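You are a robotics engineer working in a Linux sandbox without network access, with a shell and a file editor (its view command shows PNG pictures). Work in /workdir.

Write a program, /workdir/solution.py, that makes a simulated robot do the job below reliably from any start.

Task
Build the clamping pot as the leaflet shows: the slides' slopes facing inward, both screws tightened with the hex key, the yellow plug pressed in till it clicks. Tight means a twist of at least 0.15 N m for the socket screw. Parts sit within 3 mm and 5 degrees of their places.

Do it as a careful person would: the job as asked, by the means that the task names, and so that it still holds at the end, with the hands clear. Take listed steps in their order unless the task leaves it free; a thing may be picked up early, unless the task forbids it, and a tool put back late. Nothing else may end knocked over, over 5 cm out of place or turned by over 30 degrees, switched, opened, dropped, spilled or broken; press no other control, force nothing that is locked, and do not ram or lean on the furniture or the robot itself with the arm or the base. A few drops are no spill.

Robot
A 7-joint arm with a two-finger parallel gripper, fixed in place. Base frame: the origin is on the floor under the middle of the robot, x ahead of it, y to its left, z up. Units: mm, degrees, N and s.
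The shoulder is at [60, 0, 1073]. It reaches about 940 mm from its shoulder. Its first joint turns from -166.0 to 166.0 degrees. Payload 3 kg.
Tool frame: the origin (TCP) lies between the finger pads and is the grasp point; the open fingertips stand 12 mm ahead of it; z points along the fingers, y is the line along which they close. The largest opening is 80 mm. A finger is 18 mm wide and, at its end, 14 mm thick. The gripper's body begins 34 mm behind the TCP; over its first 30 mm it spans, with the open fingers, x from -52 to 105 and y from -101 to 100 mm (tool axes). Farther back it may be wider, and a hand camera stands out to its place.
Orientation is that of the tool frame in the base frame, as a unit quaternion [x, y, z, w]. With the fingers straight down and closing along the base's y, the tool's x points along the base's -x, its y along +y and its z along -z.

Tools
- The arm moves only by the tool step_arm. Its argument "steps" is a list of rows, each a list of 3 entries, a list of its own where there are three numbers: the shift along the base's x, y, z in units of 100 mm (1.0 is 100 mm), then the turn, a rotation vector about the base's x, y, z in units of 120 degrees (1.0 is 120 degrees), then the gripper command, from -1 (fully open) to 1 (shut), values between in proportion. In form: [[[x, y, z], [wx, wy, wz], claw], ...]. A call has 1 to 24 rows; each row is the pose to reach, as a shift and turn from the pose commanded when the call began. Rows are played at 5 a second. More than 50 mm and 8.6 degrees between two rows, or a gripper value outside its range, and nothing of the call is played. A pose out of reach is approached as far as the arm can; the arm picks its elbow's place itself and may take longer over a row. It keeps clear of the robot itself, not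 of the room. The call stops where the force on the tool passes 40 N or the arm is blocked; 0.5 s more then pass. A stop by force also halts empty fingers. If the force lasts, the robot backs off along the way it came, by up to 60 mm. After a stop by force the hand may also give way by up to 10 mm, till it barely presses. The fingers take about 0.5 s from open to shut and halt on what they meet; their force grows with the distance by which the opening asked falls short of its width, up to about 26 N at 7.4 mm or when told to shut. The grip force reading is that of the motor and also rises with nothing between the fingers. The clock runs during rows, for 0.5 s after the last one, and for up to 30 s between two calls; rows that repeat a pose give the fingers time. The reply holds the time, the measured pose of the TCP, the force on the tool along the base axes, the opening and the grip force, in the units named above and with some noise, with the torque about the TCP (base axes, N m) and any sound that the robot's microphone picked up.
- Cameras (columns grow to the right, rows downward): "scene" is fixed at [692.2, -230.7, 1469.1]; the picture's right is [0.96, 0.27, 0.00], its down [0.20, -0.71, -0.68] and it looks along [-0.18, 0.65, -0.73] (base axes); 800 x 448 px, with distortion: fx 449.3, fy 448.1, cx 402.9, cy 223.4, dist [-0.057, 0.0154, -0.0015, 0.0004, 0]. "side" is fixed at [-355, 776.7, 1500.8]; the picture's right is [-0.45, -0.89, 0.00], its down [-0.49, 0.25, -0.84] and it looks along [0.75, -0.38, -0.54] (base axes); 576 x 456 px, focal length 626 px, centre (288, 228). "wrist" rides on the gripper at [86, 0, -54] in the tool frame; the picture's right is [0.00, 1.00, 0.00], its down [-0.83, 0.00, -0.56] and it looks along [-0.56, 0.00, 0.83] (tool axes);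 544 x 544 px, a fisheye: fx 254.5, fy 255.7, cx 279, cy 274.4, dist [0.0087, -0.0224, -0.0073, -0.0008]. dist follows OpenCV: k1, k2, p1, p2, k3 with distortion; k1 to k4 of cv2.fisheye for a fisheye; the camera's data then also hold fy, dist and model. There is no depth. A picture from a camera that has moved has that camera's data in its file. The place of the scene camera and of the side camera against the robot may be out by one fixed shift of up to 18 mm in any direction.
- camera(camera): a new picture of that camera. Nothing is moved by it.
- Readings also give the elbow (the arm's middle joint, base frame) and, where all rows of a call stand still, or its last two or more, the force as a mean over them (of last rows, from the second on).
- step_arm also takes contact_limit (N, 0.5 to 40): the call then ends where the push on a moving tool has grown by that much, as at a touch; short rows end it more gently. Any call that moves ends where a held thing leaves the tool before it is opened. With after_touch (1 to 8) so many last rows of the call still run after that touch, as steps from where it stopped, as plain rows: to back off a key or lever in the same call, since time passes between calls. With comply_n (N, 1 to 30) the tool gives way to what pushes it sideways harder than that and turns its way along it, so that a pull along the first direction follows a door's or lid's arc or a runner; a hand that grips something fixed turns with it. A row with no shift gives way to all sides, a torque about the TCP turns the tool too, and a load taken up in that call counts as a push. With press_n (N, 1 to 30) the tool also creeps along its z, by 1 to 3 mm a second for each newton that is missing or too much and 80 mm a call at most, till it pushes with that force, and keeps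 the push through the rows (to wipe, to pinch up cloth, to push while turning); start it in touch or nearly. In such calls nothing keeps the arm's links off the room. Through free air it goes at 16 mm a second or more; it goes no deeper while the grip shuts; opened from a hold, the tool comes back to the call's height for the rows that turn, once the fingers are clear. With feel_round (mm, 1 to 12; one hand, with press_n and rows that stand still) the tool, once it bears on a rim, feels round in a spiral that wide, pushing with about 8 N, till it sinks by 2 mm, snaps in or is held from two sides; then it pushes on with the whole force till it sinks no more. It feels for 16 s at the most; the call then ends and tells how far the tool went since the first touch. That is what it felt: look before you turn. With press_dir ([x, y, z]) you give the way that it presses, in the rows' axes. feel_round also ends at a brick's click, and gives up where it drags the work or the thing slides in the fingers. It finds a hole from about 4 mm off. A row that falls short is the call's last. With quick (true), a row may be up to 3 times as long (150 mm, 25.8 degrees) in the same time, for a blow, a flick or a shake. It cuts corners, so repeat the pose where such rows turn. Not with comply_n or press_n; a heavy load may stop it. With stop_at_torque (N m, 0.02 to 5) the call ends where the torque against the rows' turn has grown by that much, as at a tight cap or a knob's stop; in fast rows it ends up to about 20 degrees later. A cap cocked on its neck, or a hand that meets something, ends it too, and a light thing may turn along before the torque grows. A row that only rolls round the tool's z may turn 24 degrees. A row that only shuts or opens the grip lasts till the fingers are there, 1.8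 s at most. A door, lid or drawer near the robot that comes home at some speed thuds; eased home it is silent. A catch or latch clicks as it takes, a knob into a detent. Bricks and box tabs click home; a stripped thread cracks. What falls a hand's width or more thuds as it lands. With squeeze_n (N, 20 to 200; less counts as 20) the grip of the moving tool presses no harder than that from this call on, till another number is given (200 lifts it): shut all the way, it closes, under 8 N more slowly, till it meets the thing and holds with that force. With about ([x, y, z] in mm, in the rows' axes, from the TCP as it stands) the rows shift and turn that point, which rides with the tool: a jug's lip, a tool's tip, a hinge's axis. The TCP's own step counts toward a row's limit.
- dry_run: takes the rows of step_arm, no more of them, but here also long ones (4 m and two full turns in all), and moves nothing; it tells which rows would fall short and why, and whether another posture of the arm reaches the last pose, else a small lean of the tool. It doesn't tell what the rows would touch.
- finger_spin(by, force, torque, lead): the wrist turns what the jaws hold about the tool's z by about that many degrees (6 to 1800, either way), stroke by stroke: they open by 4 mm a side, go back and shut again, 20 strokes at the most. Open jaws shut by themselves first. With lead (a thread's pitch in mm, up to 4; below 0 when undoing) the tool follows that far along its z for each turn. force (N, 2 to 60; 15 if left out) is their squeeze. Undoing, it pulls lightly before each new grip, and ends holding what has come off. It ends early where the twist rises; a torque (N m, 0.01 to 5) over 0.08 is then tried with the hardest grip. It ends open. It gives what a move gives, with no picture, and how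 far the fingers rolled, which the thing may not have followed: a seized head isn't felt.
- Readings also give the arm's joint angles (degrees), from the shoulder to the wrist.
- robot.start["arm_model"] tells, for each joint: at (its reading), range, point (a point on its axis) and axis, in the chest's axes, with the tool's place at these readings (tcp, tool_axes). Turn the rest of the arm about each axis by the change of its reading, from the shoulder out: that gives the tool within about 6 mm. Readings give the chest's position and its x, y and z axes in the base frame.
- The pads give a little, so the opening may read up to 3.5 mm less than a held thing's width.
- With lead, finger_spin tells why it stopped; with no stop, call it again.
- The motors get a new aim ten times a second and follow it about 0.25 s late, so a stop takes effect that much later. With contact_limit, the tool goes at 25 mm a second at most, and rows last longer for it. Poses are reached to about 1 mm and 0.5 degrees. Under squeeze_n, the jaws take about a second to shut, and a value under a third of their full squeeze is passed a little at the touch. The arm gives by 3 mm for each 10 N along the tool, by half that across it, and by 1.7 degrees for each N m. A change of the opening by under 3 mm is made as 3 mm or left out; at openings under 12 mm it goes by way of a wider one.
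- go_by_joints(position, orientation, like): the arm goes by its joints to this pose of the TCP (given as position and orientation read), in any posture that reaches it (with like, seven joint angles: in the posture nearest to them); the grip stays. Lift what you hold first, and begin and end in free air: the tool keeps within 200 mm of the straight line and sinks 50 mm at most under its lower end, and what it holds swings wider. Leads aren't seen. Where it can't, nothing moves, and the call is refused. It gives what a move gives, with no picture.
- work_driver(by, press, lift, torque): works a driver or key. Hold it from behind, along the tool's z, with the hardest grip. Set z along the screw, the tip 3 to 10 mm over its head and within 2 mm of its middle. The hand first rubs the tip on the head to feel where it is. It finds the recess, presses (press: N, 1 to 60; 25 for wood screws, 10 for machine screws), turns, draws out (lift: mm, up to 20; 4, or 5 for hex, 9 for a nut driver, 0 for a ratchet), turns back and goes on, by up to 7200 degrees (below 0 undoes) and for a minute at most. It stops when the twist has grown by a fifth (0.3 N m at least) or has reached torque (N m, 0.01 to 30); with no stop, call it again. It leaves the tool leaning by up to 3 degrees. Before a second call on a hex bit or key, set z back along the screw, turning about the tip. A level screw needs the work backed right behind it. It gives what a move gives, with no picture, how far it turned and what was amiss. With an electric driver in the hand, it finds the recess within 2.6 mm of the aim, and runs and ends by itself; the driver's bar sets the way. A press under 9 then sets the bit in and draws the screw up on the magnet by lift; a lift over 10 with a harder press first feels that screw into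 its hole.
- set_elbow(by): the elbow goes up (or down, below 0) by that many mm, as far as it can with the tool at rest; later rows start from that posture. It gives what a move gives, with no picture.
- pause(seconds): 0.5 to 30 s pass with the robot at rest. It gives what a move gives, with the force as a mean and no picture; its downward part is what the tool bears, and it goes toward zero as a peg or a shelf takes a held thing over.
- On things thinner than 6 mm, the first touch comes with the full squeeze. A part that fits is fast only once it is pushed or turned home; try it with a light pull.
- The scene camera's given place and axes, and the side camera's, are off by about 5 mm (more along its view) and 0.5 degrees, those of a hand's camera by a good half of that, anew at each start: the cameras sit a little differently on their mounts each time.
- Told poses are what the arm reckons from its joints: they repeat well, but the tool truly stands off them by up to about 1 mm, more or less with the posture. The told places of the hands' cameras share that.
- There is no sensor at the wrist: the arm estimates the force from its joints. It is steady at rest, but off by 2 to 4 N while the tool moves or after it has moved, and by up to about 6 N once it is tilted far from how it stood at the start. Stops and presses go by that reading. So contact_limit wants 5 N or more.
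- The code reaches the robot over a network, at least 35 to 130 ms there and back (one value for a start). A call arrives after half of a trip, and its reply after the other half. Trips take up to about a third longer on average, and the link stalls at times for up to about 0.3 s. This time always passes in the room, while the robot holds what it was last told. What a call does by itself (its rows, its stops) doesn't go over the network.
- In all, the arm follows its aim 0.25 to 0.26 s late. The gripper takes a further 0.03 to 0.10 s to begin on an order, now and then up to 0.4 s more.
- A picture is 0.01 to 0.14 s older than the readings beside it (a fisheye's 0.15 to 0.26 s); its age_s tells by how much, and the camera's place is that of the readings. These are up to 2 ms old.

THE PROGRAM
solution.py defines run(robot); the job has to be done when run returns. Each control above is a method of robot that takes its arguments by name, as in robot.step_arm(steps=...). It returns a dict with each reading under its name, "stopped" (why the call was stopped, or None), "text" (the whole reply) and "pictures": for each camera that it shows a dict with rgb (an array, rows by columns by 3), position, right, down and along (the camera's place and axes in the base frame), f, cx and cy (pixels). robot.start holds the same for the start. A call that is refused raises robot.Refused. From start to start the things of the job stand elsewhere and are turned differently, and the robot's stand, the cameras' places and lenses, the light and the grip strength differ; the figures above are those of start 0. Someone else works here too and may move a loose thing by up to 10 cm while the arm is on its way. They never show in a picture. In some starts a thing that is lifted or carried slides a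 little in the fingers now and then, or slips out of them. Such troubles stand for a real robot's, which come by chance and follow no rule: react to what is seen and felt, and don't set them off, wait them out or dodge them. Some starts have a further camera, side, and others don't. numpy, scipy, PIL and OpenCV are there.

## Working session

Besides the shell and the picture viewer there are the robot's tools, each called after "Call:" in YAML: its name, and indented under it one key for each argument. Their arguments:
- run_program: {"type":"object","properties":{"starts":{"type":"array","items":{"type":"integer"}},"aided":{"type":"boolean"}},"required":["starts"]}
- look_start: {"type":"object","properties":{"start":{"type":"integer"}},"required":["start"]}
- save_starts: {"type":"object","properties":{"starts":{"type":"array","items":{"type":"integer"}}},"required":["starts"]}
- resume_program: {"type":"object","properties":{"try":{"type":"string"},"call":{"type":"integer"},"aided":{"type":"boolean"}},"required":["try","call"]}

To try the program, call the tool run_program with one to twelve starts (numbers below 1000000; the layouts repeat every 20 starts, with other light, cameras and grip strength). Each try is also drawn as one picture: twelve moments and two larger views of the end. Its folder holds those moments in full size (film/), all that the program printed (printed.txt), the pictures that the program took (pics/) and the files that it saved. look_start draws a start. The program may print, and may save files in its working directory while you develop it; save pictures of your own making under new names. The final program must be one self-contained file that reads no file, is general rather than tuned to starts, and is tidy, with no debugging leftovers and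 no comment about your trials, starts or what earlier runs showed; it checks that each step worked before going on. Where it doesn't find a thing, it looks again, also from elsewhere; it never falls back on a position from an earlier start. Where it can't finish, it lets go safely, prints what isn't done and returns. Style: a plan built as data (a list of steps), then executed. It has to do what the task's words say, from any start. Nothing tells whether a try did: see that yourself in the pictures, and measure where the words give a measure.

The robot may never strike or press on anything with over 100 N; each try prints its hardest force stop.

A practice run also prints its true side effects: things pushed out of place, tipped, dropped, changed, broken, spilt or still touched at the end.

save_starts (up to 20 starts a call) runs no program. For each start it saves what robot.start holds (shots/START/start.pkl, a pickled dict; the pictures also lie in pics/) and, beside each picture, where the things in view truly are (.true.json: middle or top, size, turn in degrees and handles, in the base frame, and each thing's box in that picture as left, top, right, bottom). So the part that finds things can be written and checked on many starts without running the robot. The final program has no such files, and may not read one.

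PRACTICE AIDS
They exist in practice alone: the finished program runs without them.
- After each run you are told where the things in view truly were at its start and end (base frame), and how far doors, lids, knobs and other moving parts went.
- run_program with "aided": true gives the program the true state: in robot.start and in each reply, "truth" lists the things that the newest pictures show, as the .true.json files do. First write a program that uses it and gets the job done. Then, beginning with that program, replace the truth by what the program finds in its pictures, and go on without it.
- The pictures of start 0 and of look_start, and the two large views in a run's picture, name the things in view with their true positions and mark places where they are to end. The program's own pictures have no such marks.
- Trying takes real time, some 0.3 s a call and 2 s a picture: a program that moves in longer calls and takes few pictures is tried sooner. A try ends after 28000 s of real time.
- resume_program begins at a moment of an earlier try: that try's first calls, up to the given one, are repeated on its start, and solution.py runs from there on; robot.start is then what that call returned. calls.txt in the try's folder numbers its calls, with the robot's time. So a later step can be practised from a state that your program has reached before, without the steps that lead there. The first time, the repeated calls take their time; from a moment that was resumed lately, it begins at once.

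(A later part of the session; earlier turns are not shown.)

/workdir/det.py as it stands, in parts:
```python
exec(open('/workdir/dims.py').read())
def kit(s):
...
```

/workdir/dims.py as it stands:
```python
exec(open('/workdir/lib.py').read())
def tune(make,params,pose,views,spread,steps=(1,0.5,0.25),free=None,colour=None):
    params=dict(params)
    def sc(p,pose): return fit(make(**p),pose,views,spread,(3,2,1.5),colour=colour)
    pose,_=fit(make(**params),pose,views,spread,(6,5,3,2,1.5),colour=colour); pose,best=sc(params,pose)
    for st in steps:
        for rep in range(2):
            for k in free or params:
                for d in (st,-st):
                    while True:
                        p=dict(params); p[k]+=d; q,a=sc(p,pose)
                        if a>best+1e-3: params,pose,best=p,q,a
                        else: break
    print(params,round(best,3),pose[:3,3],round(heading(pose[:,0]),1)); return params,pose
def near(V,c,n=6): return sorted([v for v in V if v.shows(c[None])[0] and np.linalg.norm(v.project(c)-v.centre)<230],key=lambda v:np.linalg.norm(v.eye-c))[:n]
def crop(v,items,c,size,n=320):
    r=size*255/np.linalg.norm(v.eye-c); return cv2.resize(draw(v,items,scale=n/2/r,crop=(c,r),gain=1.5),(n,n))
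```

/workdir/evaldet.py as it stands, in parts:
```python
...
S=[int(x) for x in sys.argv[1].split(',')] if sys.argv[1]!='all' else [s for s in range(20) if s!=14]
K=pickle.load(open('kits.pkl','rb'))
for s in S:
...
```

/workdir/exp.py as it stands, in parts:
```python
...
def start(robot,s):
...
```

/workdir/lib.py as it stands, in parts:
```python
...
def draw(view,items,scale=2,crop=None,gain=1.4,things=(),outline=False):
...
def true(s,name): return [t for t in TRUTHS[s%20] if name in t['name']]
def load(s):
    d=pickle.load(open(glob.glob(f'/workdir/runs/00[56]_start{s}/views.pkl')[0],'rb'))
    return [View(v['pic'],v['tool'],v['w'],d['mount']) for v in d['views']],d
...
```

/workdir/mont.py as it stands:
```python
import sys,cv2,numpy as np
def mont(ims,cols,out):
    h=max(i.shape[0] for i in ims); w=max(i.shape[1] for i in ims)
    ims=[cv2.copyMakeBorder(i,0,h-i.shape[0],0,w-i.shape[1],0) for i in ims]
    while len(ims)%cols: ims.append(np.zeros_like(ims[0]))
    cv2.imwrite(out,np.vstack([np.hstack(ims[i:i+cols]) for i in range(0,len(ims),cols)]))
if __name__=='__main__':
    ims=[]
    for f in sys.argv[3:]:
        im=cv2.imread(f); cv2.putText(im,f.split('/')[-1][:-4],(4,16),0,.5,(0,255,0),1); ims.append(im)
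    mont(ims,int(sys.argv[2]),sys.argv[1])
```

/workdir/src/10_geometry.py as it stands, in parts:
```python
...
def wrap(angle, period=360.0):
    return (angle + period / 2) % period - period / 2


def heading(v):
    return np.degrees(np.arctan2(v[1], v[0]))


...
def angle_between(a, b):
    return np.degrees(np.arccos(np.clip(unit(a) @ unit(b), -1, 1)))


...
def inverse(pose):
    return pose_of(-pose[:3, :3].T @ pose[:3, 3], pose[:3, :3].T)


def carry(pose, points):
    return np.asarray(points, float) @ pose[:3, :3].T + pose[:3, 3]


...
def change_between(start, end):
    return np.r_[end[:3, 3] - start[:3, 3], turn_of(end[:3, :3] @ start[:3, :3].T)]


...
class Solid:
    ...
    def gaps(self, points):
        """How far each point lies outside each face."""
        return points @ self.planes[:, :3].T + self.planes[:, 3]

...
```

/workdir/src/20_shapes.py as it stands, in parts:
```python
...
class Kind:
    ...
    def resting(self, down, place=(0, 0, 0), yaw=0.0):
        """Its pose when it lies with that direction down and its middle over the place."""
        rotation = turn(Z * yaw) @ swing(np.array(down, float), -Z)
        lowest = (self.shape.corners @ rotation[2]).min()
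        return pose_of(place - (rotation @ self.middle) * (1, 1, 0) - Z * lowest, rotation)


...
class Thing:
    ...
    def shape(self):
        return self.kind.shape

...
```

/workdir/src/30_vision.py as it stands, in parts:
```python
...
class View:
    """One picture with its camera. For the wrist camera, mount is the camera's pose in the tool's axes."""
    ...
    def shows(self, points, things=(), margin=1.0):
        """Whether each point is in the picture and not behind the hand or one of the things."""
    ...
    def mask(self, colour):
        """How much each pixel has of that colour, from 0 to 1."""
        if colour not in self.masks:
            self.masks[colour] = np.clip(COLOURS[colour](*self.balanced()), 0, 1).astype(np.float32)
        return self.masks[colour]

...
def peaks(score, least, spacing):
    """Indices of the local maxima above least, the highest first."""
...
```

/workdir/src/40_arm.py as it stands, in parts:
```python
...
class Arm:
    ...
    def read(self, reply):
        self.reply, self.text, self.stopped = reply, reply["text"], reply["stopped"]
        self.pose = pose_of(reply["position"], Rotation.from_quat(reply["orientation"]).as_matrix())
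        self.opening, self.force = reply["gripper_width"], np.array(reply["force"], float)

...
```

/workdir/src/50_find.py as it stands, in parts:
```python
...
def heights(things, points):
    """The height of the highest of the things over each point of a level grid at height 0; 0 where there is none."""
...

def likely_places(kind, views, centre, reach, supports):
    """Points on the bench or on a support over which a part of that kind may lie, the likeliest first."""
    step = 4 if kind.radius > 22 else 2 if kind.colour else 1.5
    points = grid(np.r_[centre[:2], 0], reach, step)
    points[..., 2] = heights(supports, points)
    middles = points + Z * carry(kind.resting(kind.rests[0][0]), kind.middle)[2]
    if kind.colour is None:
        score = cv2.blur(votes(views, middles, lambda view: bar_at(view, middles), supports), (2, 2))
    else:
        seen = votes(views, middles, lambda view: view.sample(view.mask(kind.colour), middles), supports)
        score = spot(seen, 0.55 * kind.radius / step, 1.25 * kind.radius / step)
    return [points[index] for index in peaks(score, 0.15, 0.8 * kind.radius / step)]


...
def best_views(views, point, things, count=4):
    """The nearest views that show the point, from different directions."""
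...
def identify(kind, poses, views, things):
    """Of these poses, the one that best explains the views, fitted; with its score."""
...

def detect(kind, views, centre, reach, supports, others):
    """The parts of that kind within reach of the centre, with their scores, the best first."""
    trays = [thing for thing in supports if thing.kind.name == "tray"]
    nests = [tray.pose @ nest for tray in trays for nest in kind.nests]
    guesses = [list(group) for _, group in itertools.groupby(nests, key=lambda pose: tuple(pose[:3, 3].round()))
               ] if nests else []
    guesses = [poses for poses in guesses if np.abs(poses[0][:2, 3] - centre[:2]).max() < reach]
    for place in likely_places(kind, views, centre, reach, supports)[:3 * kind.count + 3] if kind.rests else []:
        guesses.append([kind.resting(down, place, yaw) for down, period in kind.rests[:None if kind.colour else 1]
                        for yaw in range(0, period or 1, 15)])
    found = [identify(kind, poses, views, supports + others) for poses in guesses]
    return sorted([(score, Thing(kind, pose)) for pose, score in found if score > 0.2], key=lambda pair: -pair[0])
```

Call:
run_program:
  starts: [30,31,32,33,34,35,36,37,38,39]

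```text
start 30: the program ran to its end; ended at 63 s after 36 calls; force stops 0; side effects: none; picture: runs/016_start30/film.png
truly, at the start (base frame, mm): pot housing middle [581.0, 436.0, 762.0], turned -47.0 degrees; bronze slide middle [369.0, 559.0, 760.0], turned 80.0 degrees; die spring middle [416.0, 489.0, 760.0], turned 44.0 degrees; bronze slide middle [410.0, 547.0, 760.0], turned 134.0 degrees; die spring middle [451.0, 525.0, 760.0], turned 44.0 degrees; bronze slide middle [446.0, 647.0, 760.0], turned 171.0 degrees; die spring middle [487.0, 560.0, 760.0], turned 44.0 degrees; bronze slide middle [387.0, 619.0, 751.0], turned 173.0 degrees; die spring middle [522.0, 595.0, 760.0], turned 44.0 degrees; centre bush middle [665.0, 274.0, 779.0], turned -33.0 degrees; pot cover middle [752.0, 325.0, 780.0], turned -33.0 degrees; dowel pin middle [610.0, 203.0, 761.0], turned -33.0 degrees; dowel pin middle [643.0, 181.0, 761.0], turned -33.0 degrees; socket screw middle [552.0, 216.0, 745.0], turned -83.0 degrees; socket screw middle [835.0, 228.0, 745.0], turned -49.0 degrees; chip plug middle [695.0, 147.0, 766.0], turned -33.0 degrees
truly, at the end (base frame, mm): pot housing middle [581.0, 436.0, 762.0], turned -47.0 degrees; bronze slide middle [369.0, 559.0, 760.0], turned 80.0 degrees; die spring middle [416.0, 489.0, 760.0], turned 44.0 degrees; bronze slide middle [410.0, 547.0, 760.0], turned 134.0 degrees; die spring middle [451.0, 525.0, 760.0], turned 44.0 degrees; bronze slide middle [446.0, 647.0, 760.0], turned 171.0 degrees; die spring middle [487.0, 560.0, 760.0], turned 44.0 degrees; bronze slide middle [387.0, 619.0, 751.0], turned 173.0 degrees; die spring middle [522.0, 595.0, 760.0], turned 44.0 degrees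; centre bush middle [665.0, 274.0, 779.0], turned -33.0 degrees; pot cover middle [752.0, 325.0, 780.0], turned -33.0 degrees; dowel pin middle [610.0, 203.0, 761.0], turned -33.0 degrees; dowel pin middle [643.0, 181.0, 761.0], turned -33.0 degrees; socket screw middle [552.0, 216.0, 745.0], turned -83.0 degrees; socket screw middle [835.0, 228.0, 745.0], turned -49.0 degrees; chip plug middle [695.0, 147.0, 766.0], turned -33.0 degrees
7 ['bench', 'housing', 'leaflet', 'tray', 'mat'] 1.414526416
11 ['bench', 'housing', 'leaflet', 'tray', 'mat'] 2.679462672
17 ['bench', 'housing', 'leaflet', 'tray', 'mat'] 4.9986458240000005 [61.1, 36.2, -2.9, 93.8, 2.4, 50.3, 93.0]

start 31: the program ran to its end; ended at 55 s after 33 calls; force stops 0; side effects: none; picture: runs/016_start31/film.png
truly, at the start (base frame, mm): pot housing middle [430.0, 433.0, 762.0], turned -45.0 degrees; bronze slide middle [233.0, 530.0, 760.0], turned -45.0 degrees; die spring middle [274.0, 489.0, 760.0], turned 45.0 degrees; bronze slide middle [216.0, 588.0, 748.0], turned -131.0 degrees; die spring middle [310.0, 525.0, 760.0], turned 45.0 degrees; bronze slide middle [304.0, 601.0, 760.0], turned -45.0 degrees; die spring middle [345.0, 560.0, 760.0], turned 45.0 degrees; bronze slide middle [180.0, 516.0, 748.0], turned 102.0 degrees; die spring middle [381.0, 595.0, 760.0], turned 45.0 degrees; centre bush middle [520.0, 301.0, 779.0], turned -48.0 degrees; pot cover middle [617.0, 328.0, 780.0], turned -48.0 degrees; dowel pin middle [449.0, 245.0, 761.0], turned -48.0 degrees; dowel pin middle [426.0, 209.0, 755.0], turned -13.0 degrees; socket screw middle [482.0, 275.0, 763.0], turned -48.0 degrees; socket screw middle [509.0, 245.0, 763.0], turned -48.0 degrees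; chip plug middle [517.0, 170.0, 766.0], turned -48.0 degrees
truly, at the end (base frame, mm): pot housing middle [430.0, 433.0, 762.0], turned -45.0 degrees; bronze slide middle [233.0, 530.0, 760.0], turned -45.0 degrees; die spring middle [274.0, 489.0, 760.0], turned 45.0 degrees; bronze slide middle [216.0, 588.0, 748.0], turned -131.0 degrees; die spring middle [310.0, 525.0, 760.0], turned 45.0 degrees; bronze slide middle [304.0, 601.0, 760.0], turned -45.0 degrees; die spring middle [345.0, 560.0, 760.0], turned 45.0 degrees; bronze slide middle [180.0, 516.0, 748.0], turned 102.0 degrees; die spring middle [381.0, 595.0, 760.0], turned 45.0 degrees; centre bush middle [520.0, 301.0, 779.0], turned -48.0 degrees; pot cover middle [617.0, 328.0, 780.0], turned -48.0 degrees; dowel pin middle [449.0, 245.0, 761.0], turned -48.0 degrees; dowel pin middle [426.0, 209.0, 755.0], turned -13.0 degrees; socket screw middle [482.0, 275.0, 763.0], turned -48.0 degrees; socket screw middle [509.0, 245.0, 763.0], turned -48.0 degrees; chip plug middle [517.0, 170.0, 766.0], turned -48.0 degrees
7 ['bench', 'housing', 'leaflet', 'mat'] 1.355970906
9 ['bench', 'housing', 'leaflet', 'mat', 'tray'] 2.5986316940000003
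16 ['bench', 'housing', 'leaflet', 'mat', 'tray'] 4.930630410999999 [56.4, 8.1, -33.5, 142.0, 8.4, 31.5, 43.5]

start 32: the program ran to its end; ended at 68 s after 38 calls; force stops 0; side effects: none; picture: runs/016_start32/film.png
truly, at the start (base frame, mm): pot housing middle [529.0, 391.0, 762.0], turned -40.0 degrees; bronze slide middle [325.0, 532.0, 760.0], turned 150.0 degrees; die spring middle [382.0, 460.0, 760.0], turned 47.0 degrees; bronze slide middle [384.0, 558.0, 760.0], turned 53.0 degrees; die spring middle [416.0, 497.0, 760.0], turned 47.0 degrees; bronze slide middle [423.0, 599.0, 760.0], turned 131.0 degrees; die spring middle [450.0, 533.0, 760.0], turned 47.0 degrees; bronze slide middle [500.0, 627.0, 746.0], turned 50.0 degrees; die spring middle [484.0, 570.0, 760.0], turned 47.0 degrees; centre bush middle [631.0, 249.0, 779.0], turned -45.0 degrees; pot cover middle [727.0, 281.0, 780.0], turned -45.0 degrees; dowel pin middle [516.0, 199.0, 755.0], turned -73.0 degrees; dowel pin middle [656.0, 84.0, 755.0], turned -167.0 degrees; socket screw middle [588.0, 266.0, 745.0], turned 168.0 degrees; socket screw middle [622.0, 194.0, 763.0], turned -45.0 degrees; chip plug middle [635.0, 119.0, 766.0], turned -45.0 degrees
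truly, at the end (base frame, mm): pot housing middle [529.0, 391.0, 762.0], turned -40.0 degrees; bronze slide middle [325.0, 532.0, 760.0], turned 150.0 degrees; die spring middle [382.0, 460.0, 760.0], turned 47.0 degrees; bronze slide middle [384.0, 558.0, 760.0], turned 53.0 degrees; die spring middle [416.0, 497.0, 760.0], turned 47.0 degrees; bronze slide middle [423.0, 599.0, 760.0], turned 131.0 degrees; die spring middle [450.0, 533.0, 760.0], turned 47.0 degrees; bronze slide middle [500.0, 627.0, 746.0], turned 50.0 degrees; die spring middle [484.0, 570.0, 760.0], turned 47.0 degrees; centre bush middle [631.0, 249.0, 779.0], turned -45.0 degrees; pot cover middle [727.0, 281.0, 780.0], turned -45.0 degrees; dowel pin middle [516.0, 199.0, 755.0], turned -73.0 degrees; dowel pin middle [656.0, 84.0, 755.0], turned -167.0 degrees; socket screw middle [588.0, 266.0, 745.0], turned 168.0 degrees; socket screw middle [622.0, 194.0, 763.0], turned -45.0 degrees; chip plug middle [635.0, 119.0, 766.0], turned -45.0 degrees
7 ['bench', 'housing', 'leaflet', 'tray', 'mat'] 1.420990503
10 ['bench', 'housing', 'leaflet', 'tray', 'mat'] 2.66085785
18 ['bench', 'housing', 'leaflet', 'tray', 'mat'] 5.145007198 [60.1, 56.2, 13.7, 60.0, -12.4, 65.1, -175.0]

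start 33: the program ran to its end; ended at 68 s after 40 calls; force stops 0; side effects: none; picture: runs/016_start33/film.png
truly, at the start (base frame, mm): pot housing middle [384.0, 447.0, 762.0], turned 51.0 degrees; bronze slide middle [205.0, 565.0, 760.0], turned 161.0 degrees; die spring middle [238.0, 528.0, 760.0], turned 46.0 degrees; bronze slide middle [247.0, 606.0, 760.0], turned 9.0 degrees; die spring middle [272.0, 564.0, 760.0], turned 46.0 degrees; bronze slide middle [265.0, 640.0, 760.0], turned -44.0 degrees; die spring middle [307.0, 600.0, 760.0], turned 46.0 degrees; bronze slide middle [331.0, 714.0, 748.0], turned -76.0 degrees; die spring middle [342.0, 636.0, 760.0], turned 46.0 degrees; centre bush middle [490.0, 320.0, 779.0], turned -45.0 degrees; pot cover middle [586.0, 352.0, 780.0], turned -45.0 degrees; dowel pin middle [423.0, 317.0, 755.0], turned -55.0 degrees; dowel pin middle [450.0, 233.0, 761.0], turned -45.0 degrees; socket screw middle [453.0, 293.0, 763.0], turned -45.0 degrees; socket screw middle [636.0, 270.0, 745.0], turned -71.0 degrees; chip plug middle [494.0, 189.0, 766.0], turned -45.0 degrees
truly, at the end (base frame, mm): pot housing middle [384.0, 447.0, 762.0], turned 51.0 degrees; bronze slide middle [205.0, 565.0, 760.0], turned 161.0 degrees; die spring middle [238.0, 528.0, 760.0], turned 46.0 degrees; bronze slide middle [247.0, 606.0, 760.0], turned 9.0 degrees; die spring middle [272.0, 564.0, 760.0], turned 46.0 degrees; bronze slide middle [265.0, 640.0, 760.0], turned -44.0 degrees; die spring middle [307.0, 600.0, 760.0], turned 46.0 degrees; bronze slide middle [331.0, 714.0, 748.0], turned -76.0 degrees; die spring middle [342.0, 636.0, 760.0], turned 46.0 degrees; centre bush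 middle [490.0, 320.0, 779.0], turned -45.0 degrees; pot cover middle [586.0, 352.0, 780.0], turned -45.0 degrees; dowel pin middle [423.0, 317.0, 755.0], turned -55.0 degrees; dowel pin middle [450.0, 233.0, 761.0], turned -45.0 degrees; socket screw middle [453.0, 293.0, 763.0], turned -45.0 degrees; socket screw middle [636.0, 270.0, 745.0], turned -71.0 degrees; chip plug middle [494.0, 189.0, 766.0], turned -45.0 degrees
7 ['bench', 'housing', 'leaflet', 'tray', 'mat'] 1.4477448039999998
10 ['bench', 'housing', 'leaflet', 'tray', 'mat'] 2.720090372
19 ['bench', 'housing', 'leaflet', 'tray', 'mat'] 5.486806894000001 [71.7, 41.8, 9.7, 84.6, -7.9, 54.2, -175.6]

start 34: the program ran to its end; ended at 53 s after 35 calls; force stops 0; side effects: none; picture: runs/016_start34/film.png
truly, at the start (base frame, mm): pot housing middle [575.0, 348.0, 762.0], turned 69.0 degrees; bronze slide middle [371.0, 460.0, 760.0], turned -47.0 degrees; die spring middle [410.0, 417.0, 760.0], turned 43.0 degrees; bronze slide middle [407.0, 494.0, 760.0], turned -47.0 degrees; die spring middle [447.0, 451.0, 760.0], turned 43.0 degrees; bronze slide middle [412.0, 565.0, 748.0], turned -134.0 degrees; die spring middle [483.0, 485.0, 760.0], turned 43.0 degrees; bronze slide middle [374.0, 541.0, 748.0], turned -136.0 degrees; die spring middle [520.0, 519.0, 760.0], turned 43.0 degrees; centre bush middle [663.0, 167.0, 779.0], turned -39.0 degrees; pot cover middle [755.0, 208.0, 780.0], turned -39.0 degrees; dowel pin middle [601.0, 101.0, 761.0], turned -39.0 degrees; dowel pin middle [632.0, 76.0, 761.0], turned -39.0 degrees; socket screw middle [629.0, 136.0, 763.0], turned -39.0 degrees; socket screw middle [660.0, 110.0, 763.0], turned -39.0 degrees;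 chip plug middle [680.0, 37.0, 766.0], turned -39.0 degrees
truly, at the end (base frame, mm): pot housing middle [575.0, 348.0, 762.0], turned 69.0 degrees; bronze slide middle [371.0, 460.0, 760.0], turned -47.0 degrees; die spring middle [410.0, 417.0, 760.0], turned 43.0 degrees; bronze slide middle [407.0, 494.0, 760.0], turned -47.0 degrees; die spring middle [447.0, 451.0, 760.0], turned 43.0 degrees; bronze slide middle [412.0, 565.0, 748.0], turned -134.0 degrees; die spring middle [483.0, 485.0, 760.0], turned 43.0 degrees; bronze slide middle [374.0, 541.0, 748.0], turned -136.0 degrees; die spring middle [520.0, 519.0, 760.0], turned 43.0 degrees; centre bush middle [663.0, 167.0, 779.0], turned -39.0 degrees; pot cover middle [755.0, 208.0, 780.0], turned -39.0 degrees; dowel pin middle [601.0, 101.0, 761.0], turned -39.0 degrees; dowel pin middle [632.0, 76.0, 761.0], turned -39.0 degrees; socket screw middle [629.0, 136.0, 763.0], turned -39.0 degrees; socket screw middle [660.0, 110.0, 763.0], turned -39.0 degrees; chip plug middle [680.0, 37.0, 766.0], turned -39.0 degrees
7 ['bench', 'housing', 'leaflet', 'mat'] 1.4557659349999998
9 ['bench', 'housing', 'leaflet', 'mat'] 2.696008988
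17 ['bench', 'housing', 'leaflet', 'mat', 'tray'] 5.136669826 [48.6, 51.2, 21.9, 70.8, -19.3, 61.6, -170.9]

start 35: the program ran to its end; ended at 59 s after 35 calls; force stops 0; side effects: none; picture: runs/016_start35/film.png
truly, at the start (base frame, mm): pot housing middle [462.0, 526.0, 762.0], turned -57.0 degrees; bronze slide middle [293.0, 636.0, 760.0], turned -55.0 degrees; die spring middle [328.0, 614.0, 760.0], turned 54.0 degrees; bronze slide middle [293.0, 699.0, 760.0], turned 173.0 degrees; die spring middle [358.0, 655.0, 760.0], turned 54.0 degrees; bronze slide middle [340.0, 729.0, 760.0], turned -36.0 degrees; die spring middle [387.0, 695.0, 760.0], turned 54.0 degrees; bronze slide middle [369.0, 770.0, 760.0], turned -36.0 degrees; die spring middle [416.0, 736.0, 760.0], turned 54.0 degrees; centre bush middle [561.0, 391.0, 779.0], turned -45.0 degrees; pot cover middle [656.0, 423.0, 780.0], turned -45.0 degrees; dowel pin middle [451.0, 345.0, 755.0], turned 105.0 degrees; dowel pin middle [471.0, 300.0, 755.0], turned -172.0 degrees; socket screw middle [523.0, 363.0, 763.0], turned -45.0 degrees; socket screw middle [667.0, 291.0, 745.0], turned -3.0 degrees; chip plug middle [564.0, 260.0, 766.0], turned -45.0 degrees
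truly, at the end (base frame, mm): pot housing middle [462.0, 526.0, 762.0], turned -57.0 degrees; bronze slide middle [293.0, 636.0, 760.0], turned -55.0 degrees; die spring middle [328.0, 614.0, 760.0], turned 54.0 degrees; bronze slide middle [293.0, 699.0, 760.0], turned 173.0 degrees; die spring middle [358.0, 655.0, 760.0], turned 54.0 degrees; bronze slide middle [340.0, 729.0, 760.0], turned -36.0 degrees; die spring middle [387.0, 695.0, 760.0], turned 54.0 degrees; bronze slide middle [369.0, 770.0, 760.0], turned -36.0 degrees; die spring middle [416.0, 736.0, 760.0], turned 54.0 degrees; centre bush middle [561.0, 391.0, 779.0], turned -45.0 degrees; pot cover middle [656.0, 423.0, 780.0], turned -45.0 degrees; dowel pin middle [451.0, 345.0, 755.0], turned 105.0 degrees; dowel pin middle [471.0, 300.0, 755.0], turned -172.0 degrees; socket screw middle [523.0, 363.0, 763.0], turned -45.0 degrees; socket screw middle [667.0, 291.0, 745.0], turned -3.0 degrees; chip plug middle [564.0, 260.0, 766.0], turned -45.0 degrees
7 ['bench', 'housing', 'leaflet', 'tray', 'mat'] 1.365095056
10 ['bench', 'housing', 'leaflet', 'tray', 'mat'] 2.566494818
17 ['bench', 'housing', 'leaflet', 'tray', 'mat'] 4.881893983 [30.0, 46.5, 53.4, 98.5, -43.5, 58.3, -69.6]

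start 36: the program ran to its end; ended at 60 s after 35 calls; force stops 0; side effects: none; picture: runs/016_start36/film.png
truly, at the start (base frame, mm): pot housing middle [597.0, 448.0, 762.0], turned 57.0 degrees; bronze slide middle [384.0, 580.0, 760.0], turned -80.0 degrees; die spring middle [427.0, 515.0, 760.0], turned 43.0 degrees; bronze slide middle [424.0, 592.0, 760.0], turned -46.0 degrees; die spring middle [464.0, 550.0, 760.0], turned 43.0 degrees; bronze slide middle [460.0, 626.0, 760.0], turned -46.0 degrees; die spring middle [500.0, 584.0, 760.0], turned 43.0 degrees; bronze slide middle [479.0, 691.0, 760.0], turned 68.0 degrees; die spring middle [536.0, 619.0, 760.0], turned 43.0 degrees; centre bush middle [667.0, 285.0, 779.0], turned -45.0 degrees; pot cover middle [762.0, 317.0, 780.0], turned -45.0 degrees; dowel pin middle [620.0, 301.0, 755.0], turned -90.0 degrees; dowel pin middle [553.0, 223.0, 755.0], turned 54.0 degrees; socket screw middle [629.0, 257.0, 763.0], turned -45.0 degrees; socket screw middle [658.0, 229.0, 763.0], turned -45.0 degrees; chip plug middle [676.0, 96.0, 754.0], turned 33.0 degrees
truly, at the end (base frame, mm): pot housing middle [597.0, 448.0, 762.0], turned 57.0 degrees; bronze slide middle [384.0, 580.0, 760.0], turned -80.0 degrees; die spring middle [427.0, 515.0, 760.0], turned 43.0 degrees; bronze slide middle [424.0, 592.0, 760.0], turned -46.0 degrees; die spring middle [464.0, 550.0, 760.0], turned 43.0 degrees; bronze slide middle [460.0, 626.0, 760.0], turned -46.0 degrees; die spring middle [500.0, 584.0, 760.0], turned 43.0 degrees; bronze slide middle [479.0, 691.0, 760.0], turned 68.0 degrees; die spring middle [536.0, 619.0, 760.0], turned 43.0 degrees; centre bush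 middle [667.0, 285.0, 779.0], turned -45.0 degrees; pot cover middle [762.0, 317.0, 780.0], turned -45.0 degrees; dowel pin middle [620.0, 301.0, 755.0], turned -90.0 degrees; dowel pin middle [553.0, 223.0, 755.0], turned 54.0 degrees; socket screw middle [629.0, 257.0, 763.0], turned -45.0 degrees; socket screw middle [658.0, 229.0, 763.0], turned -45.0 degrees; chip plug middle [676.0, 96.0, 754.0], turned 33.0 degrees
7 ['bench', 'housing', 'leaflet', 'tray', 'mat'] 1.411044232
11 ['bench', 'housing', 'leaflet', 'tray', 'mat'] 2.757306863
17 ['bench', 'housing', 'leaflet', 'tray', 'mat'] 4.99723975 [47.0, 63.2, 31.5, 51.8, -29.3, 71.7, -169.9]

start 37: the program ran to its end; ended at 66 s after 36 calls; force stops 0; side effects: none; picture: runs/016_start37/film.png
truly, at the start (base frame, mm): pot housing middle [567.0, 418.0, 762.0], turned -57.0 degrees; bronze slide middle [465.0, 634.0, 760.0], turned 154.0 degrees; die spring middle [416.0, 489.0, 760.0], turned 45.0 degrees; bronze slide middle [369.0, 525.0, 760.0], turned 107.0 degrees; die spring middle [451.0, 525.0, 760.0], turned 45.0 degrees; bronze slide middle [445.0, 601.0, 760.0], turned -45.0 degrees; die spring middle [486.0, 560.0, 760.0], turned 45.0 degrees; bronze slide middle [373.0, 610.0, 751.0], turned -47.0 degrees; die spring middle [522.0, 595.0, 760.0], turned 45.0 degrees; centre bush middle [667.0, 285.0, 779.0], turned -45.0 degrees; pot cover middle [762.0, 317.0, 780.0], turned -45.0 degrees; dowel pin middle [603.0, 165.0, 755.0], turned -57.0 degrees; dowel pin middle [634.0, 140.0, 755.0], turned -127.0 degrees; socket screw middle [629.0, 257.0, 763.0], turned -45.0 degrees; socket screw middle [730.0, 154.0, 745.0], turned -17.0 degrees; chip plug middle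 [670.0, 154.0, 766.0], turned -45.0 degrees
truly, at the end (base frame, mm): pot housing middle [567.0, 418.0, 762.0], turned -57.0 degrees; bronze slide middle [465.0, 634.0, 760.0], turned 154.0 degrees; die spring middle [416.0, 489.0, 760.0], turned 45.0 degrees; bronze slide middle [369.0, 525.0, 760.0], turned 107.0 degrees; die spring middle [451.0, 525.0, 760.0], turned 45.0 degrees; bronze slide middle [445.0, 601.0, 760.0], turned -45.0 degrees; die spring middle [486.0, 560.0, 760.0], turned 45.0 degrees; bronze slide middle [373.0, 610.0, 751.0], turned -47.0 degrees; die spring middle [522.0, 595.0, 760.0], turned 45.0 degrees; centre bush middle [667.0, 285.0, 779.0], turned -45.0 degrees; pot cover middle [762.0, 317.0, 780.0], turned -45.0 degrees; dowel pin middle [603.0, 165.0, 755.0], turned -57.0 degrees; dowel pin middle [634.0, 140.0, 755.0], turned -127.0 degrees; socket screw middle [629.0, 257.0, 763.0], turned -45.0 degrees; socket screw middle [730.0, 154.0, 745.0], turned -17.0 degrees; chip plug middle [670.0, 154.0, 766.0], turned -45.0 degrees
7 ['bench', 'housing', 'leaflet', 'tray', 'mat'] 1.421353334
10 ['bench', 'housing', 'leaflet', 'tray', 'mat'] 2.6808763190000002
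17 ['bench', 'housing', 'leaflet', 'tray', 'mat'] 5.048541966 [36.4, 54.6, 39.9, 74.6, -35.6, 63.2, -163.6]

start 38: the program ran to its end; ended at 66 s after 37 calls; force stops 0; side effects: none; picture: runs/016_start38/film.png
truly, at the start (base frame, mm): pot housing middle [559.0, 486.0, 762.0], turned 148.0 degrees; bronze slide middle [336.0, 555.0, 760.0], turned 135.0 degrees; die spring middle [384.0, 552.0, 760.0], turned 56.0 degrees; bronze slide middle [361.0, 613.0, 760.0], turned -89.0 degrees; die spring middle [412.0, 594.0, 760.0], turned 56.0 degrees; bronze slide middle [392.0, 668.0, 760.0], turned -34.0 degrees; die spring middle [440.0, 635.0, 760.0], turned 56.0 degrees; bronze slide middle [444.0, 705.0, 760.0], turned -101.0 degrees; die spring middle [468.0, 677.0, 760.0], turned 56.0 degrees; centre bush middle [632.0, 320.0, 779.0], turned -45.0 degrees; pot cover middle [727.0, 352.0, 780.0], turned -45.0 degrees; dowel pin middle [552.0, 298.0, 755.0], turned 131.0 degrees; dowel pin middle [586.0, 341.0, 755.0], turned -110.0 degrees; socket screw middle [651.0, 399.0, 745.0], turned -26.0 degrees; socket screw middle [803.0, 284.0, 745.0], turned -53.0 degrees; chip plug middle [571.0, 181.0, 749.0], turned -145.0 degrees
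truly, at the end (base frame, mm): pot housing middle [559.0, 486.0, 762.0], turned 148.0 degrees; bronze slide middle [336.0, 555.0, 760.0], turned 135.0 degrees; die spring middle [384.0, 552.0, 760.0], turned 56.0 degrees; bronze slide middle [361.0, 613.0, 760.0], turned -89.0 degrees; die spring middle [412.0, 594.0, 760.0], turned 56.0 degrees; bronze slide middle [392.0, 668.0, 760.0], turned -34.0 degrees; die spring middle [440.0, 635.0, 760.0], turned 56.0 degrees; bronze slide middle [444.0, 705.0, 760.0], turned -101.0 degrees; die spring middle [468.0, 677.0, 760.0], turned 56.0 degrees; centre bush middle [632.0, 320.0, 779.0], turned -45.0 degrees; pot cover middle [727.0, 352.0, 780.0], turned -45.0 degrees; dowel pin middle [552.0, 298.0, 755.0], turned 131.0 degrees; dowel pin middle [586.0, 341.0, 755.0], turned -110.0 degrees; socket screw middle [651.0, 399.0, 745.0], turned -26.0 degrees; socket screw middle [803.0, 284.0, 745.0], turned -53.0 degrees; chip plug middle [571.0, 181.0, 749.0], turned -145.0 degrees
7 ['bench', 'housing', 'leaflet', 'tray', 'mat'] 1.415566981
11 ['bench', 'housing', 'leaflet', 'tray', 'mat'] 2.8115867679999997
18 ['bench', 'housing', 'leaflet', 'tray', 'mat'] 5.283514834 [33.3, 62.3, 44.8, 60.9, -41.2, 71.1, -164.1]

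start 39: the program ran to its end; ended at 62 s after 35 calls; force stops 0; side effects: none; picture: runs/016_start39/film.png
truly, at the start (base frame, mm): pot housing middle [485.0, 411.0, 762.0], turned -49.0 degrees; bronze slide middle [308.0, 599.0, 748.0], turned -142.0 degrees; die spring middle [348.0, 482.0, 760.0], turned 46.0 degrees; bronze slide middle [344.0, 546.0, 760.0], turned -127.0 degrees; die spring middle [383.0, 518.0, 760.0], turned 46.0 degrees; bronze slide middle [333.0, 619.0, 748.0], turned 77.0 degrees; die spring middle [418.0, 554.0, 760.0], turned 46.0 degrees; bronze slide middle [402.0, 688.0, 748.0], turned -33.0 degrees; die spring middle [452.0, 590.0, 760.0], turned 46.0 degrees; centre bush middle [596.0, 285.0, 779.0], turned -45.0 degrees; pot cover middle [692.0, 317.0, 780.0], turned -45.0 degrees; dowel pin middle [575.0, 329.0, 755.0], turned -80.0 degrees; dowel pin middle [544.0, 295.0, 755.0], turned -44.0 degrees; socket screw middle [559.0, 257.0, 763.0], turned -45.0 degrees; socket screw middle [761.0, 249.0, 745.0], turned -157.0 degrees; chip plug middle [600.0, 154.0, 766.0], turned -45.0 degrees
truly, at the end (base frame, mm): pot housing middle [485.0, 411.0, 762.0], turned -49.0 degrees; bronze slide middle [308.0, 599.0, 748.0], turned -142.0 degrees; die spring middle [348.0, 482.0, 760.0], turned 46.0 degrees; bronze slide middle [344.0, 546.0, 760.0], turned -127.0 degrees; die spring middle [383.0, 518.0, 760.0], turned 46.0 degrees; bronze slide middle [333.0, 619.0, 748.0], turned 77.0 degrees; die spring middle [418.0, 554.0, 760.0], turned 46.0 degrees; bronze slide middle [402.0, 688.0, 748.0], turned -33.0 degrees; die spring middle [452.0, 590.0, 760.0], turned 46.0 degrees; centre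 bush middle [596.0, 285.0, 779.0], turned -45.0 degrees; pot cover middle [692.0, 317.0, 780.0], turned -45.0 degrees; dowel pin middle [575.0, 329.0, 755.0], turned -80.0 degrees; dowel pin middle [544.0, 295.0, 755.0], turned -44.0 degrees; socket screw middle [559.0, 257.0, 763.0], turned -45.0 degrees; socket screw middle [761.0, 249.0, 745.0], turned -157.0 degrees; chip plug middle [600.0, 154.0, 766.0], turned -45.0 degrees
7 ['bench', 'housing', 'leaflet', 'tray', 'mat'] 1.446570358
10 ['bench', 'housing', 'leaflet', 'tray', 'mat'] 2.6531785240000003
17 ['bench', 'housing', 'leaflet', 'tray', 'mat'] 5.122688275 [67.3, 57.0, 6.7, 60.3, -28.4, 50.7, -117.3]
```

```bash
cd /workdir && python3 -c "
import pickle
d=pickle.load(open('shots/0/start.pkl','rb'))
print(list(d)); print([j['range'] for j in d['arm_model']['joints']] if 'joints' in d['arm_model'] else d['arm_model'])
"
```

```text
['stopped', 'text', 't', 'position', 'orientation', 'force', 'moment', 'gripper_width', 'gripper_force', 'joint angles', 'elbow', 'chest position', 'chest axes', 'pictures', 'arm_model']
{'at': [69.78, -18.36, 0.97, 137.91, 0.35, 60.46, 70.54], 'range': [[-164.0, 164.0], [-99.0, 99.0], [-164.0, 164.0], [6.0, 174.0], [-164.0, 164.0], [-33.0, 179.0], [-209.0, 119.0]], 'point': [[60.0, 0.0, 0.0], [60.0, 0.0, 0.0], [25.6, -93.4, 299.9], [51.3, -19.5, 325.9], [175.8, 334.0, 208.3], [175.8, 334.0, 208.3], [205.1, 417.0, 101.3]], 'axis': [[0.0, 0.0, 1.0], [-0.9384, 0.3457, 0.0], [-0.1089, -0.2956, 0.9491], [-0.9438, 0.3305, -0.0054], [0.29, 0.8202, -0.4931], [-0.9428, 0.3333, 0.0], [0.0, 0.0, -1.0]], 'slides': [False, False, False, False, False, False, False], 'tcp': [205.1, 417.0, 1.3], 'tool_axes': [[-1.0, 0.0002, 0.0], [0.0002, 1.0, 0.0], [0.0, 0.0, -1.0]]}
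```

```bash
cd /workdir && cat >> lib.py <<'E'
def survey(s):
    d=pickle.load(open(glob.glob(f'/workdir/runs/01[56]_start{s%20+20}/views.pkl')[0],'rb'))
    V=[View(v['pic'],v['tool'],v['w'],d['mount']) for v in d['views']]
    return V,{k:Thing(KINDS[k],p) for k,p in d['fixtures'].items()}
E
cat > /tmp/t.py <<'E'
exec(open('/workdir/dims.py').read())
K=pickle.load(open('kits.pkl','rb'))
for s in range(20):
    if s==14: continue
    V,F=survey(s)
    def e(t,p): return '%.1f/%.1f'%(np.linalg.norm(change_between(t.pose,p)[:3]),abs(wrap(change_between(t.pose,p)[5],360 if t.kind.name!='mat' else 180)))
    b=true(s,'bush')[0]
    print(s,[e(F[n],p) for n,p in zip(('leaflet','tray','mat'),K[s])],carry(inverse(F['tray'].pose),b['centre']), F['housing'].pose[:3,3]-true(s,'housing')[0]['centre'],end='\n')
E
python3 /tmp/t.py
```

```text
0 ['1.4/0.4', '2.1/0.2', '1.6/0.2'] [-43.7  -22.75  15.06] [-0.5   1.35 22.69]
1 ['9.1/2.4', '0.4/0.1', '1.3/0.1'] [-45.39 -22.01  15.75] [-0.03  0.06 21.88]
2 ['5.0/1.0', '1.3/0.0', '1.2/0.0'] [-44.63 -22.1   14.83] [ 0.13  0.34 22.3 ]
3 ['8.7/3.2', '0.8/0.2', '1.0/0.2'] [-45.21 -21.84  15.61] [-0.34 -0.34 21.87]
4 ['7.0/6.7', '0.6/0.1', '5.9/0.5'] [-44.42 -22.01  15.36] [-0.46  0.48 21.7 ]
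5 ['0.6/0.1', '0.6/0.1', '1.0/3.0'] [-46.05 -22.25  15.47] [ 0.24 -0.12 21.85]
6 ['2.8/0.2', '0.6/0.0', '0.8/0.2'] [-45.26 -22.19  15.34] [ 0.26 -0.25 21.96]
7 ['2.0/0.3', '0.4/0.1', '0.9/0.1'] [-45.2  -22.21  15.24] [ 0.23 -0.04 22.22]
8 ['2.2/0.0', '1.3/0.1', '1.1/0.1'] [-44.81 -22.98  14.6 ] [-0.2   0.58 22.63]
9 ['6.3/0.8', '0.8/0.0', '2.9/0.5'] [-45.63 -22.5   15.14] [ 0.06  0.26 22.21]
10 ['6.0/2.3', '1.3/0.0', '1.1/0.1'] [-45.63 -22.62  15.27] [ 0.54  0.04 21.9 ]
11 ['8.7/2.8', '1.1/0.1', '1.1/0.1'] [-45.22 -21.85  15.87] [-0.26 -0.05 21.28]
12 ['9.8/3.5', '0.4/0.0', '0.4/0.0'] [-45.9  -21.98  15.21] [-0.25 -0.17 22.04]
13 ['5.3/0.2', '1.5/0.0', '1.4/0.1'] [-44.04 -23.01  15.27] [-0.91  1.15 22.02]
15 ['5.4/3.1', '1.4/0.3', '1.7/0.2'] [-44.56 -22.52  14.75] [ 0.19  0.97 22.57]
16 ['3.5/1.2', '3.0/0.2', '1.1/0.6'] [-46.63 -21.5   15.27] [ 0.59 -0.7  22.15]
17 ['9.7/3.0', '0.9/0.2', '2.5/0.2'] [-44.77 -22.24  15.6 ] [-0.05  0.32 21.75]
18 ['3.0/0.1', '0.8/0.1', '1.2/0.0'] [-45.03 -21.83  15.17] [ 0.87 -0.68 22.46]
19 ['7.9/3.7', '1.6/0.0', '1.4/0.1'] [-45.06 -21.85  15.7 ] [-0.49 -0.74 21.27]
```

```bash
cd /workdir && cat > /tmp/t.py <<'E'
exec(open('/workdir/dims.py').read())
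ims=[]
for s in (4,12,5):
    V,F=survey(s)
    c=carry(F['leaflet'].pose,(-60,0,0))
    W=sorted(V,key=lambda v:-v.shows(carry(F['leaflet'].pose,LEAFLET.points),[F['housing']]).sum())
    for v in (W[0],W[3]): ims.append(draw(v,[(t.shape,t.pose) for k,t in F.items() if k in('leaflet','mat','tray')],scale=1))
mont(ims,3,'/tmp/a.png')
E
python3 /tmp/t.py
```

```text
(no output)
```

View /tmp/a.png

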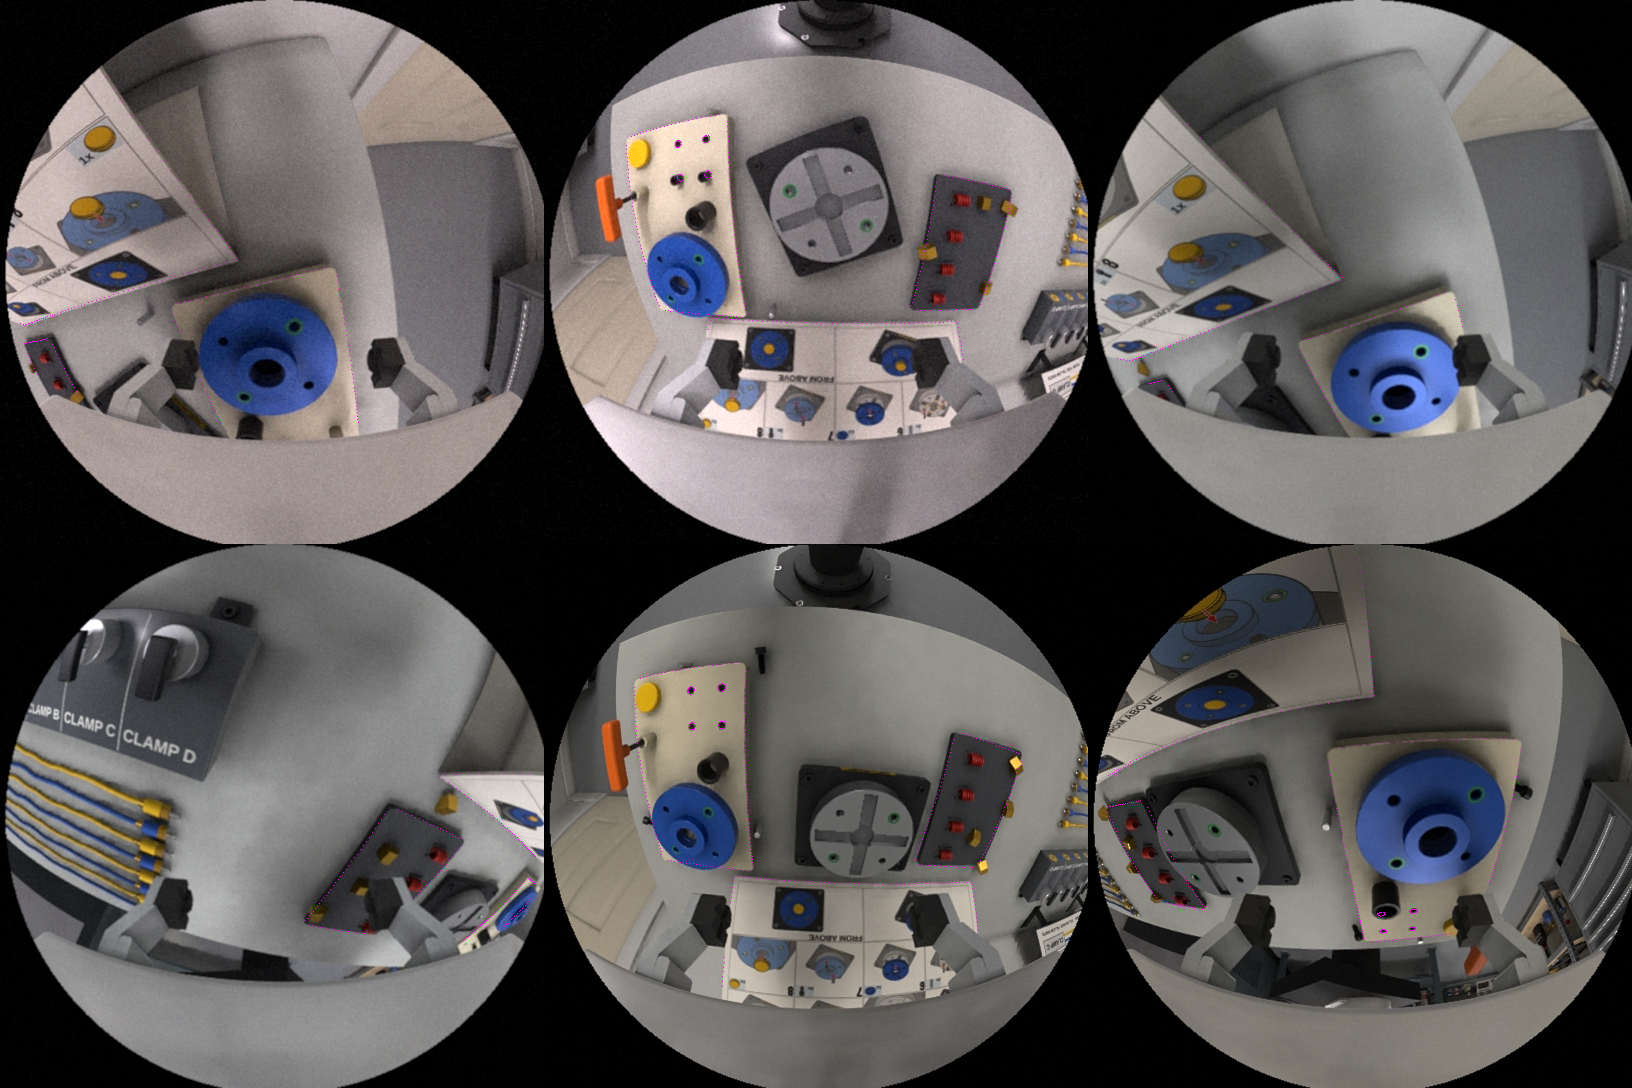

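```bash
cd /workdir && cat > evaldet.py <<'E'
exec(open('/workdir/dims.py').read())
from multiprocessing import Pool
cv2.setNumThreads(1)
names=sys.argv[2].split(',') if len(sys.argv)>2 else ['cover','key','plug','bush','slide','spring','screw','pin']
S=[int(x) for x in sys.argv[1].split(',')] if sys.argv[1]!='all' else range(20)
def one(s):
    V,F=survey(s); sup=list(F.values()); others=[]; lines=[]; t0=time.time()
    for n in names:
        k=KINDS[n]
        f=detect(k,V,F['housing'].pose[:3,3],400,sup,others); T=true(s,n if n!='key' else 'hex')[:k.count]
        out=[]; hit=set()
        for sc,th in f[:k.count+1]:
            e=[np.array(t['centre'])-th.middle for t in T]
            if e:
                i=np.argmin([np.linalg.norm(x) for x in e]); dd=np.linalg.norm(e[i][:2])
                tilt=angle_between(th.pose[:3,2],Z); tt=T[i]['tilt']
                if dd<8: hit.add(i)
                if n in('pin','bush','spring'): tilt,tt=min(tilt,180-tilt),min(tt,180-tt)
                ye=wrap(heading(th.pose[:,0])-T[i]['yaw'],180 if n=='cover' else 360)
                out.append(f"{sc*100:.0f}"+('' if dd<2.2 else f":{dd:.0f}" if dd<8 else 'X')+(f"(t{tilt:.0f}/{tt})" if dd<8 and abs(tilt-tt)>8 else '')+(f"(y{ye:.0f})" if n in('slide','cover') and dd<8 and tt==0 and abs(ye)>4 else ''))
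            else: out.append(f"{sc*100:.0f}")
        lines.append(n[:3]+' '+' '.join(out)+' MISS'*(len(T)-len(hit)))
        others+=[th for _,th in f[:k.count]]
    return f'{s} {time.time()-t0:.0f}s '+' | '.join(lines)
with Pool(2) as p:
    for l in p.imap(one,S): print(l)
E
python3 - <<'E'
p='/workdir/src/50_find.py'; s=open(p).read()
i=s.index('def detect(')
s=s[:i]+'''def overlap(thing, other):
    """Whether the two would fill the same space."""
    return any((solid.gaps(carry(inverse(a.pose), b.middle)) < 2).all()
               for a, b in ((thing, other), (other, thing)) for solid in a.shape.solids)


def detect(kind, views, centre, reach, supports, others):
    """The parts of that kind within reach of the centre, with their scores, the best first."""
    nests = [tray.pose @ nest for tray in supports if tray.kind.name == "tray" for nest in kind.nests]
    guesses = [list(poses) for place, poses in itertools.groupby(nests, key=lambda pose: tuple(pose[:2, 3].round()))
               if np.abs(place - centre[:2]).max() < reach]
    for place in likely_places(kind, views, centre, reach, supports, others)[:2 * kind.count + 4] if kind.rests else []:
        guesses.append([kind.resting(down, place, yaw) for down, period in kind.rests[:None if kind.colour else 1]
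                        for yaw in range(0, period or 1, 15)])
    found = []
    for pose, score in sorted((identify(kind, poses, views, supports + others) for poses in guesses), key=lambda pair: -pair[1]):
        thing = Thing(kind, pose)
        if score > 0.2 and not any(overlap(thing, other) for other in others + [other for _, other in found]):
            found.append((score, thing))
    return found
'''
s=s.replace('def likely_places(kind, views, centre, reach, supports):','def likely_places(kind, views, centre, reach, supports, others):')
s=s.replace('''    return [points[index] for index in peaks(score, 0.15, 0.8 * kind.radius / step)]''','''    score *= (heights(others, points * (1, 1, 0)) == 0) & (points[..., 2] < points[..., 2].min() + 70)
    return [points[index] for index in peaks(score, 0.15, 0.8 * kind.radius / step)]''')
open(p,'w').write(s)
E
OMP_NUM_THREADS=1 python3 evaldet.py 0,1,2,3,4,5
```

```text
0 10s cov  MISS | key 45 | plu 76 | bus 51 | sli 72 67 64 57(y-4) 45X | spr 76 74 69 68:2 | scr 55 24(t180/0) MISS | pin 68 45:6 43X
1 9s cov  MISS | key 76 | plu 87 | bus 56 20X | sli 72 69 65 51(t180/0)(y178) 37X | spr 75 67 65 62 | scr 32:4 MISS | pin 82 72 43X
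2 10s cov  MISS | key 53 | plu 84 | bus 60 | sli 77 76 73 61 57X | spr 69 66 62 60 | scr 67 64 33(t179/0) | pin 83 77 44X
3 9s cov  MISS | key 47 | plu 78 | bus 25:7(t90/0) 22X | sli 64:2 55 55 44 35X | spr 62 60 52 51 | scr 40:2 30X 25X MISS | pin 50:8 41X 40X MISS
4 10s cov  MISS | key 60 | plu 79 | bus 21:6(t90/0) 20X | sli 73 72 61 50X 44:3(t135/0) | spr 70 68 68 62 | scr 63 58 30(t180/0) | pin 46X 46 43X MISS
5 10s cov  MISS | key 46 | plu 77 | bus 66 | sli 65 63 50(t179/0) 42X 37X MISS | spr 69 67 61 60 | scr 22:5 22X MISS | pin 75 46X 38X MISS
```

```bash
cd /workdir && cat > crops.py <<'E'
exec(open('/workdir/dims.py').read())
ims=[]
for a in sys.argv[1:]:
    s,n,i=a.split(':'); V,F=survey(int(s)); t=true(int(s),n)[int(i)]; c=np.array(t['centre']); k=KINDS[n]
    W=best_views(V,c+Z*.3*k.radius,list(F.values()))
    for j in range(4):
        if j>=len(W): ims+=[np.zeros((190,190,3),np.uint8)]*2; continue
        v=W[j]; im=crop(v,[],c,k.radius*1.9,190); cv2.putText(im,f'{a} {np.linalg.norm(v.eye-c):.0f}',(2,12),0,.4,(0,255,0)); ims.append(im)
        w=copy.copy(v); w.image=np.dstack([v.mask(k.colour or 'black')*170]*3); ims.append(crop(w,[],c,k.radius*1.9,190))
mont(ims,8,'/tmp/a.png')
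E
python3 crops.py 3:bush:0 4:bush:0 0:screw:1 1:screw:0 3:screw:1 5:screw:1 3:cover:0
```

```text
(no output)
```

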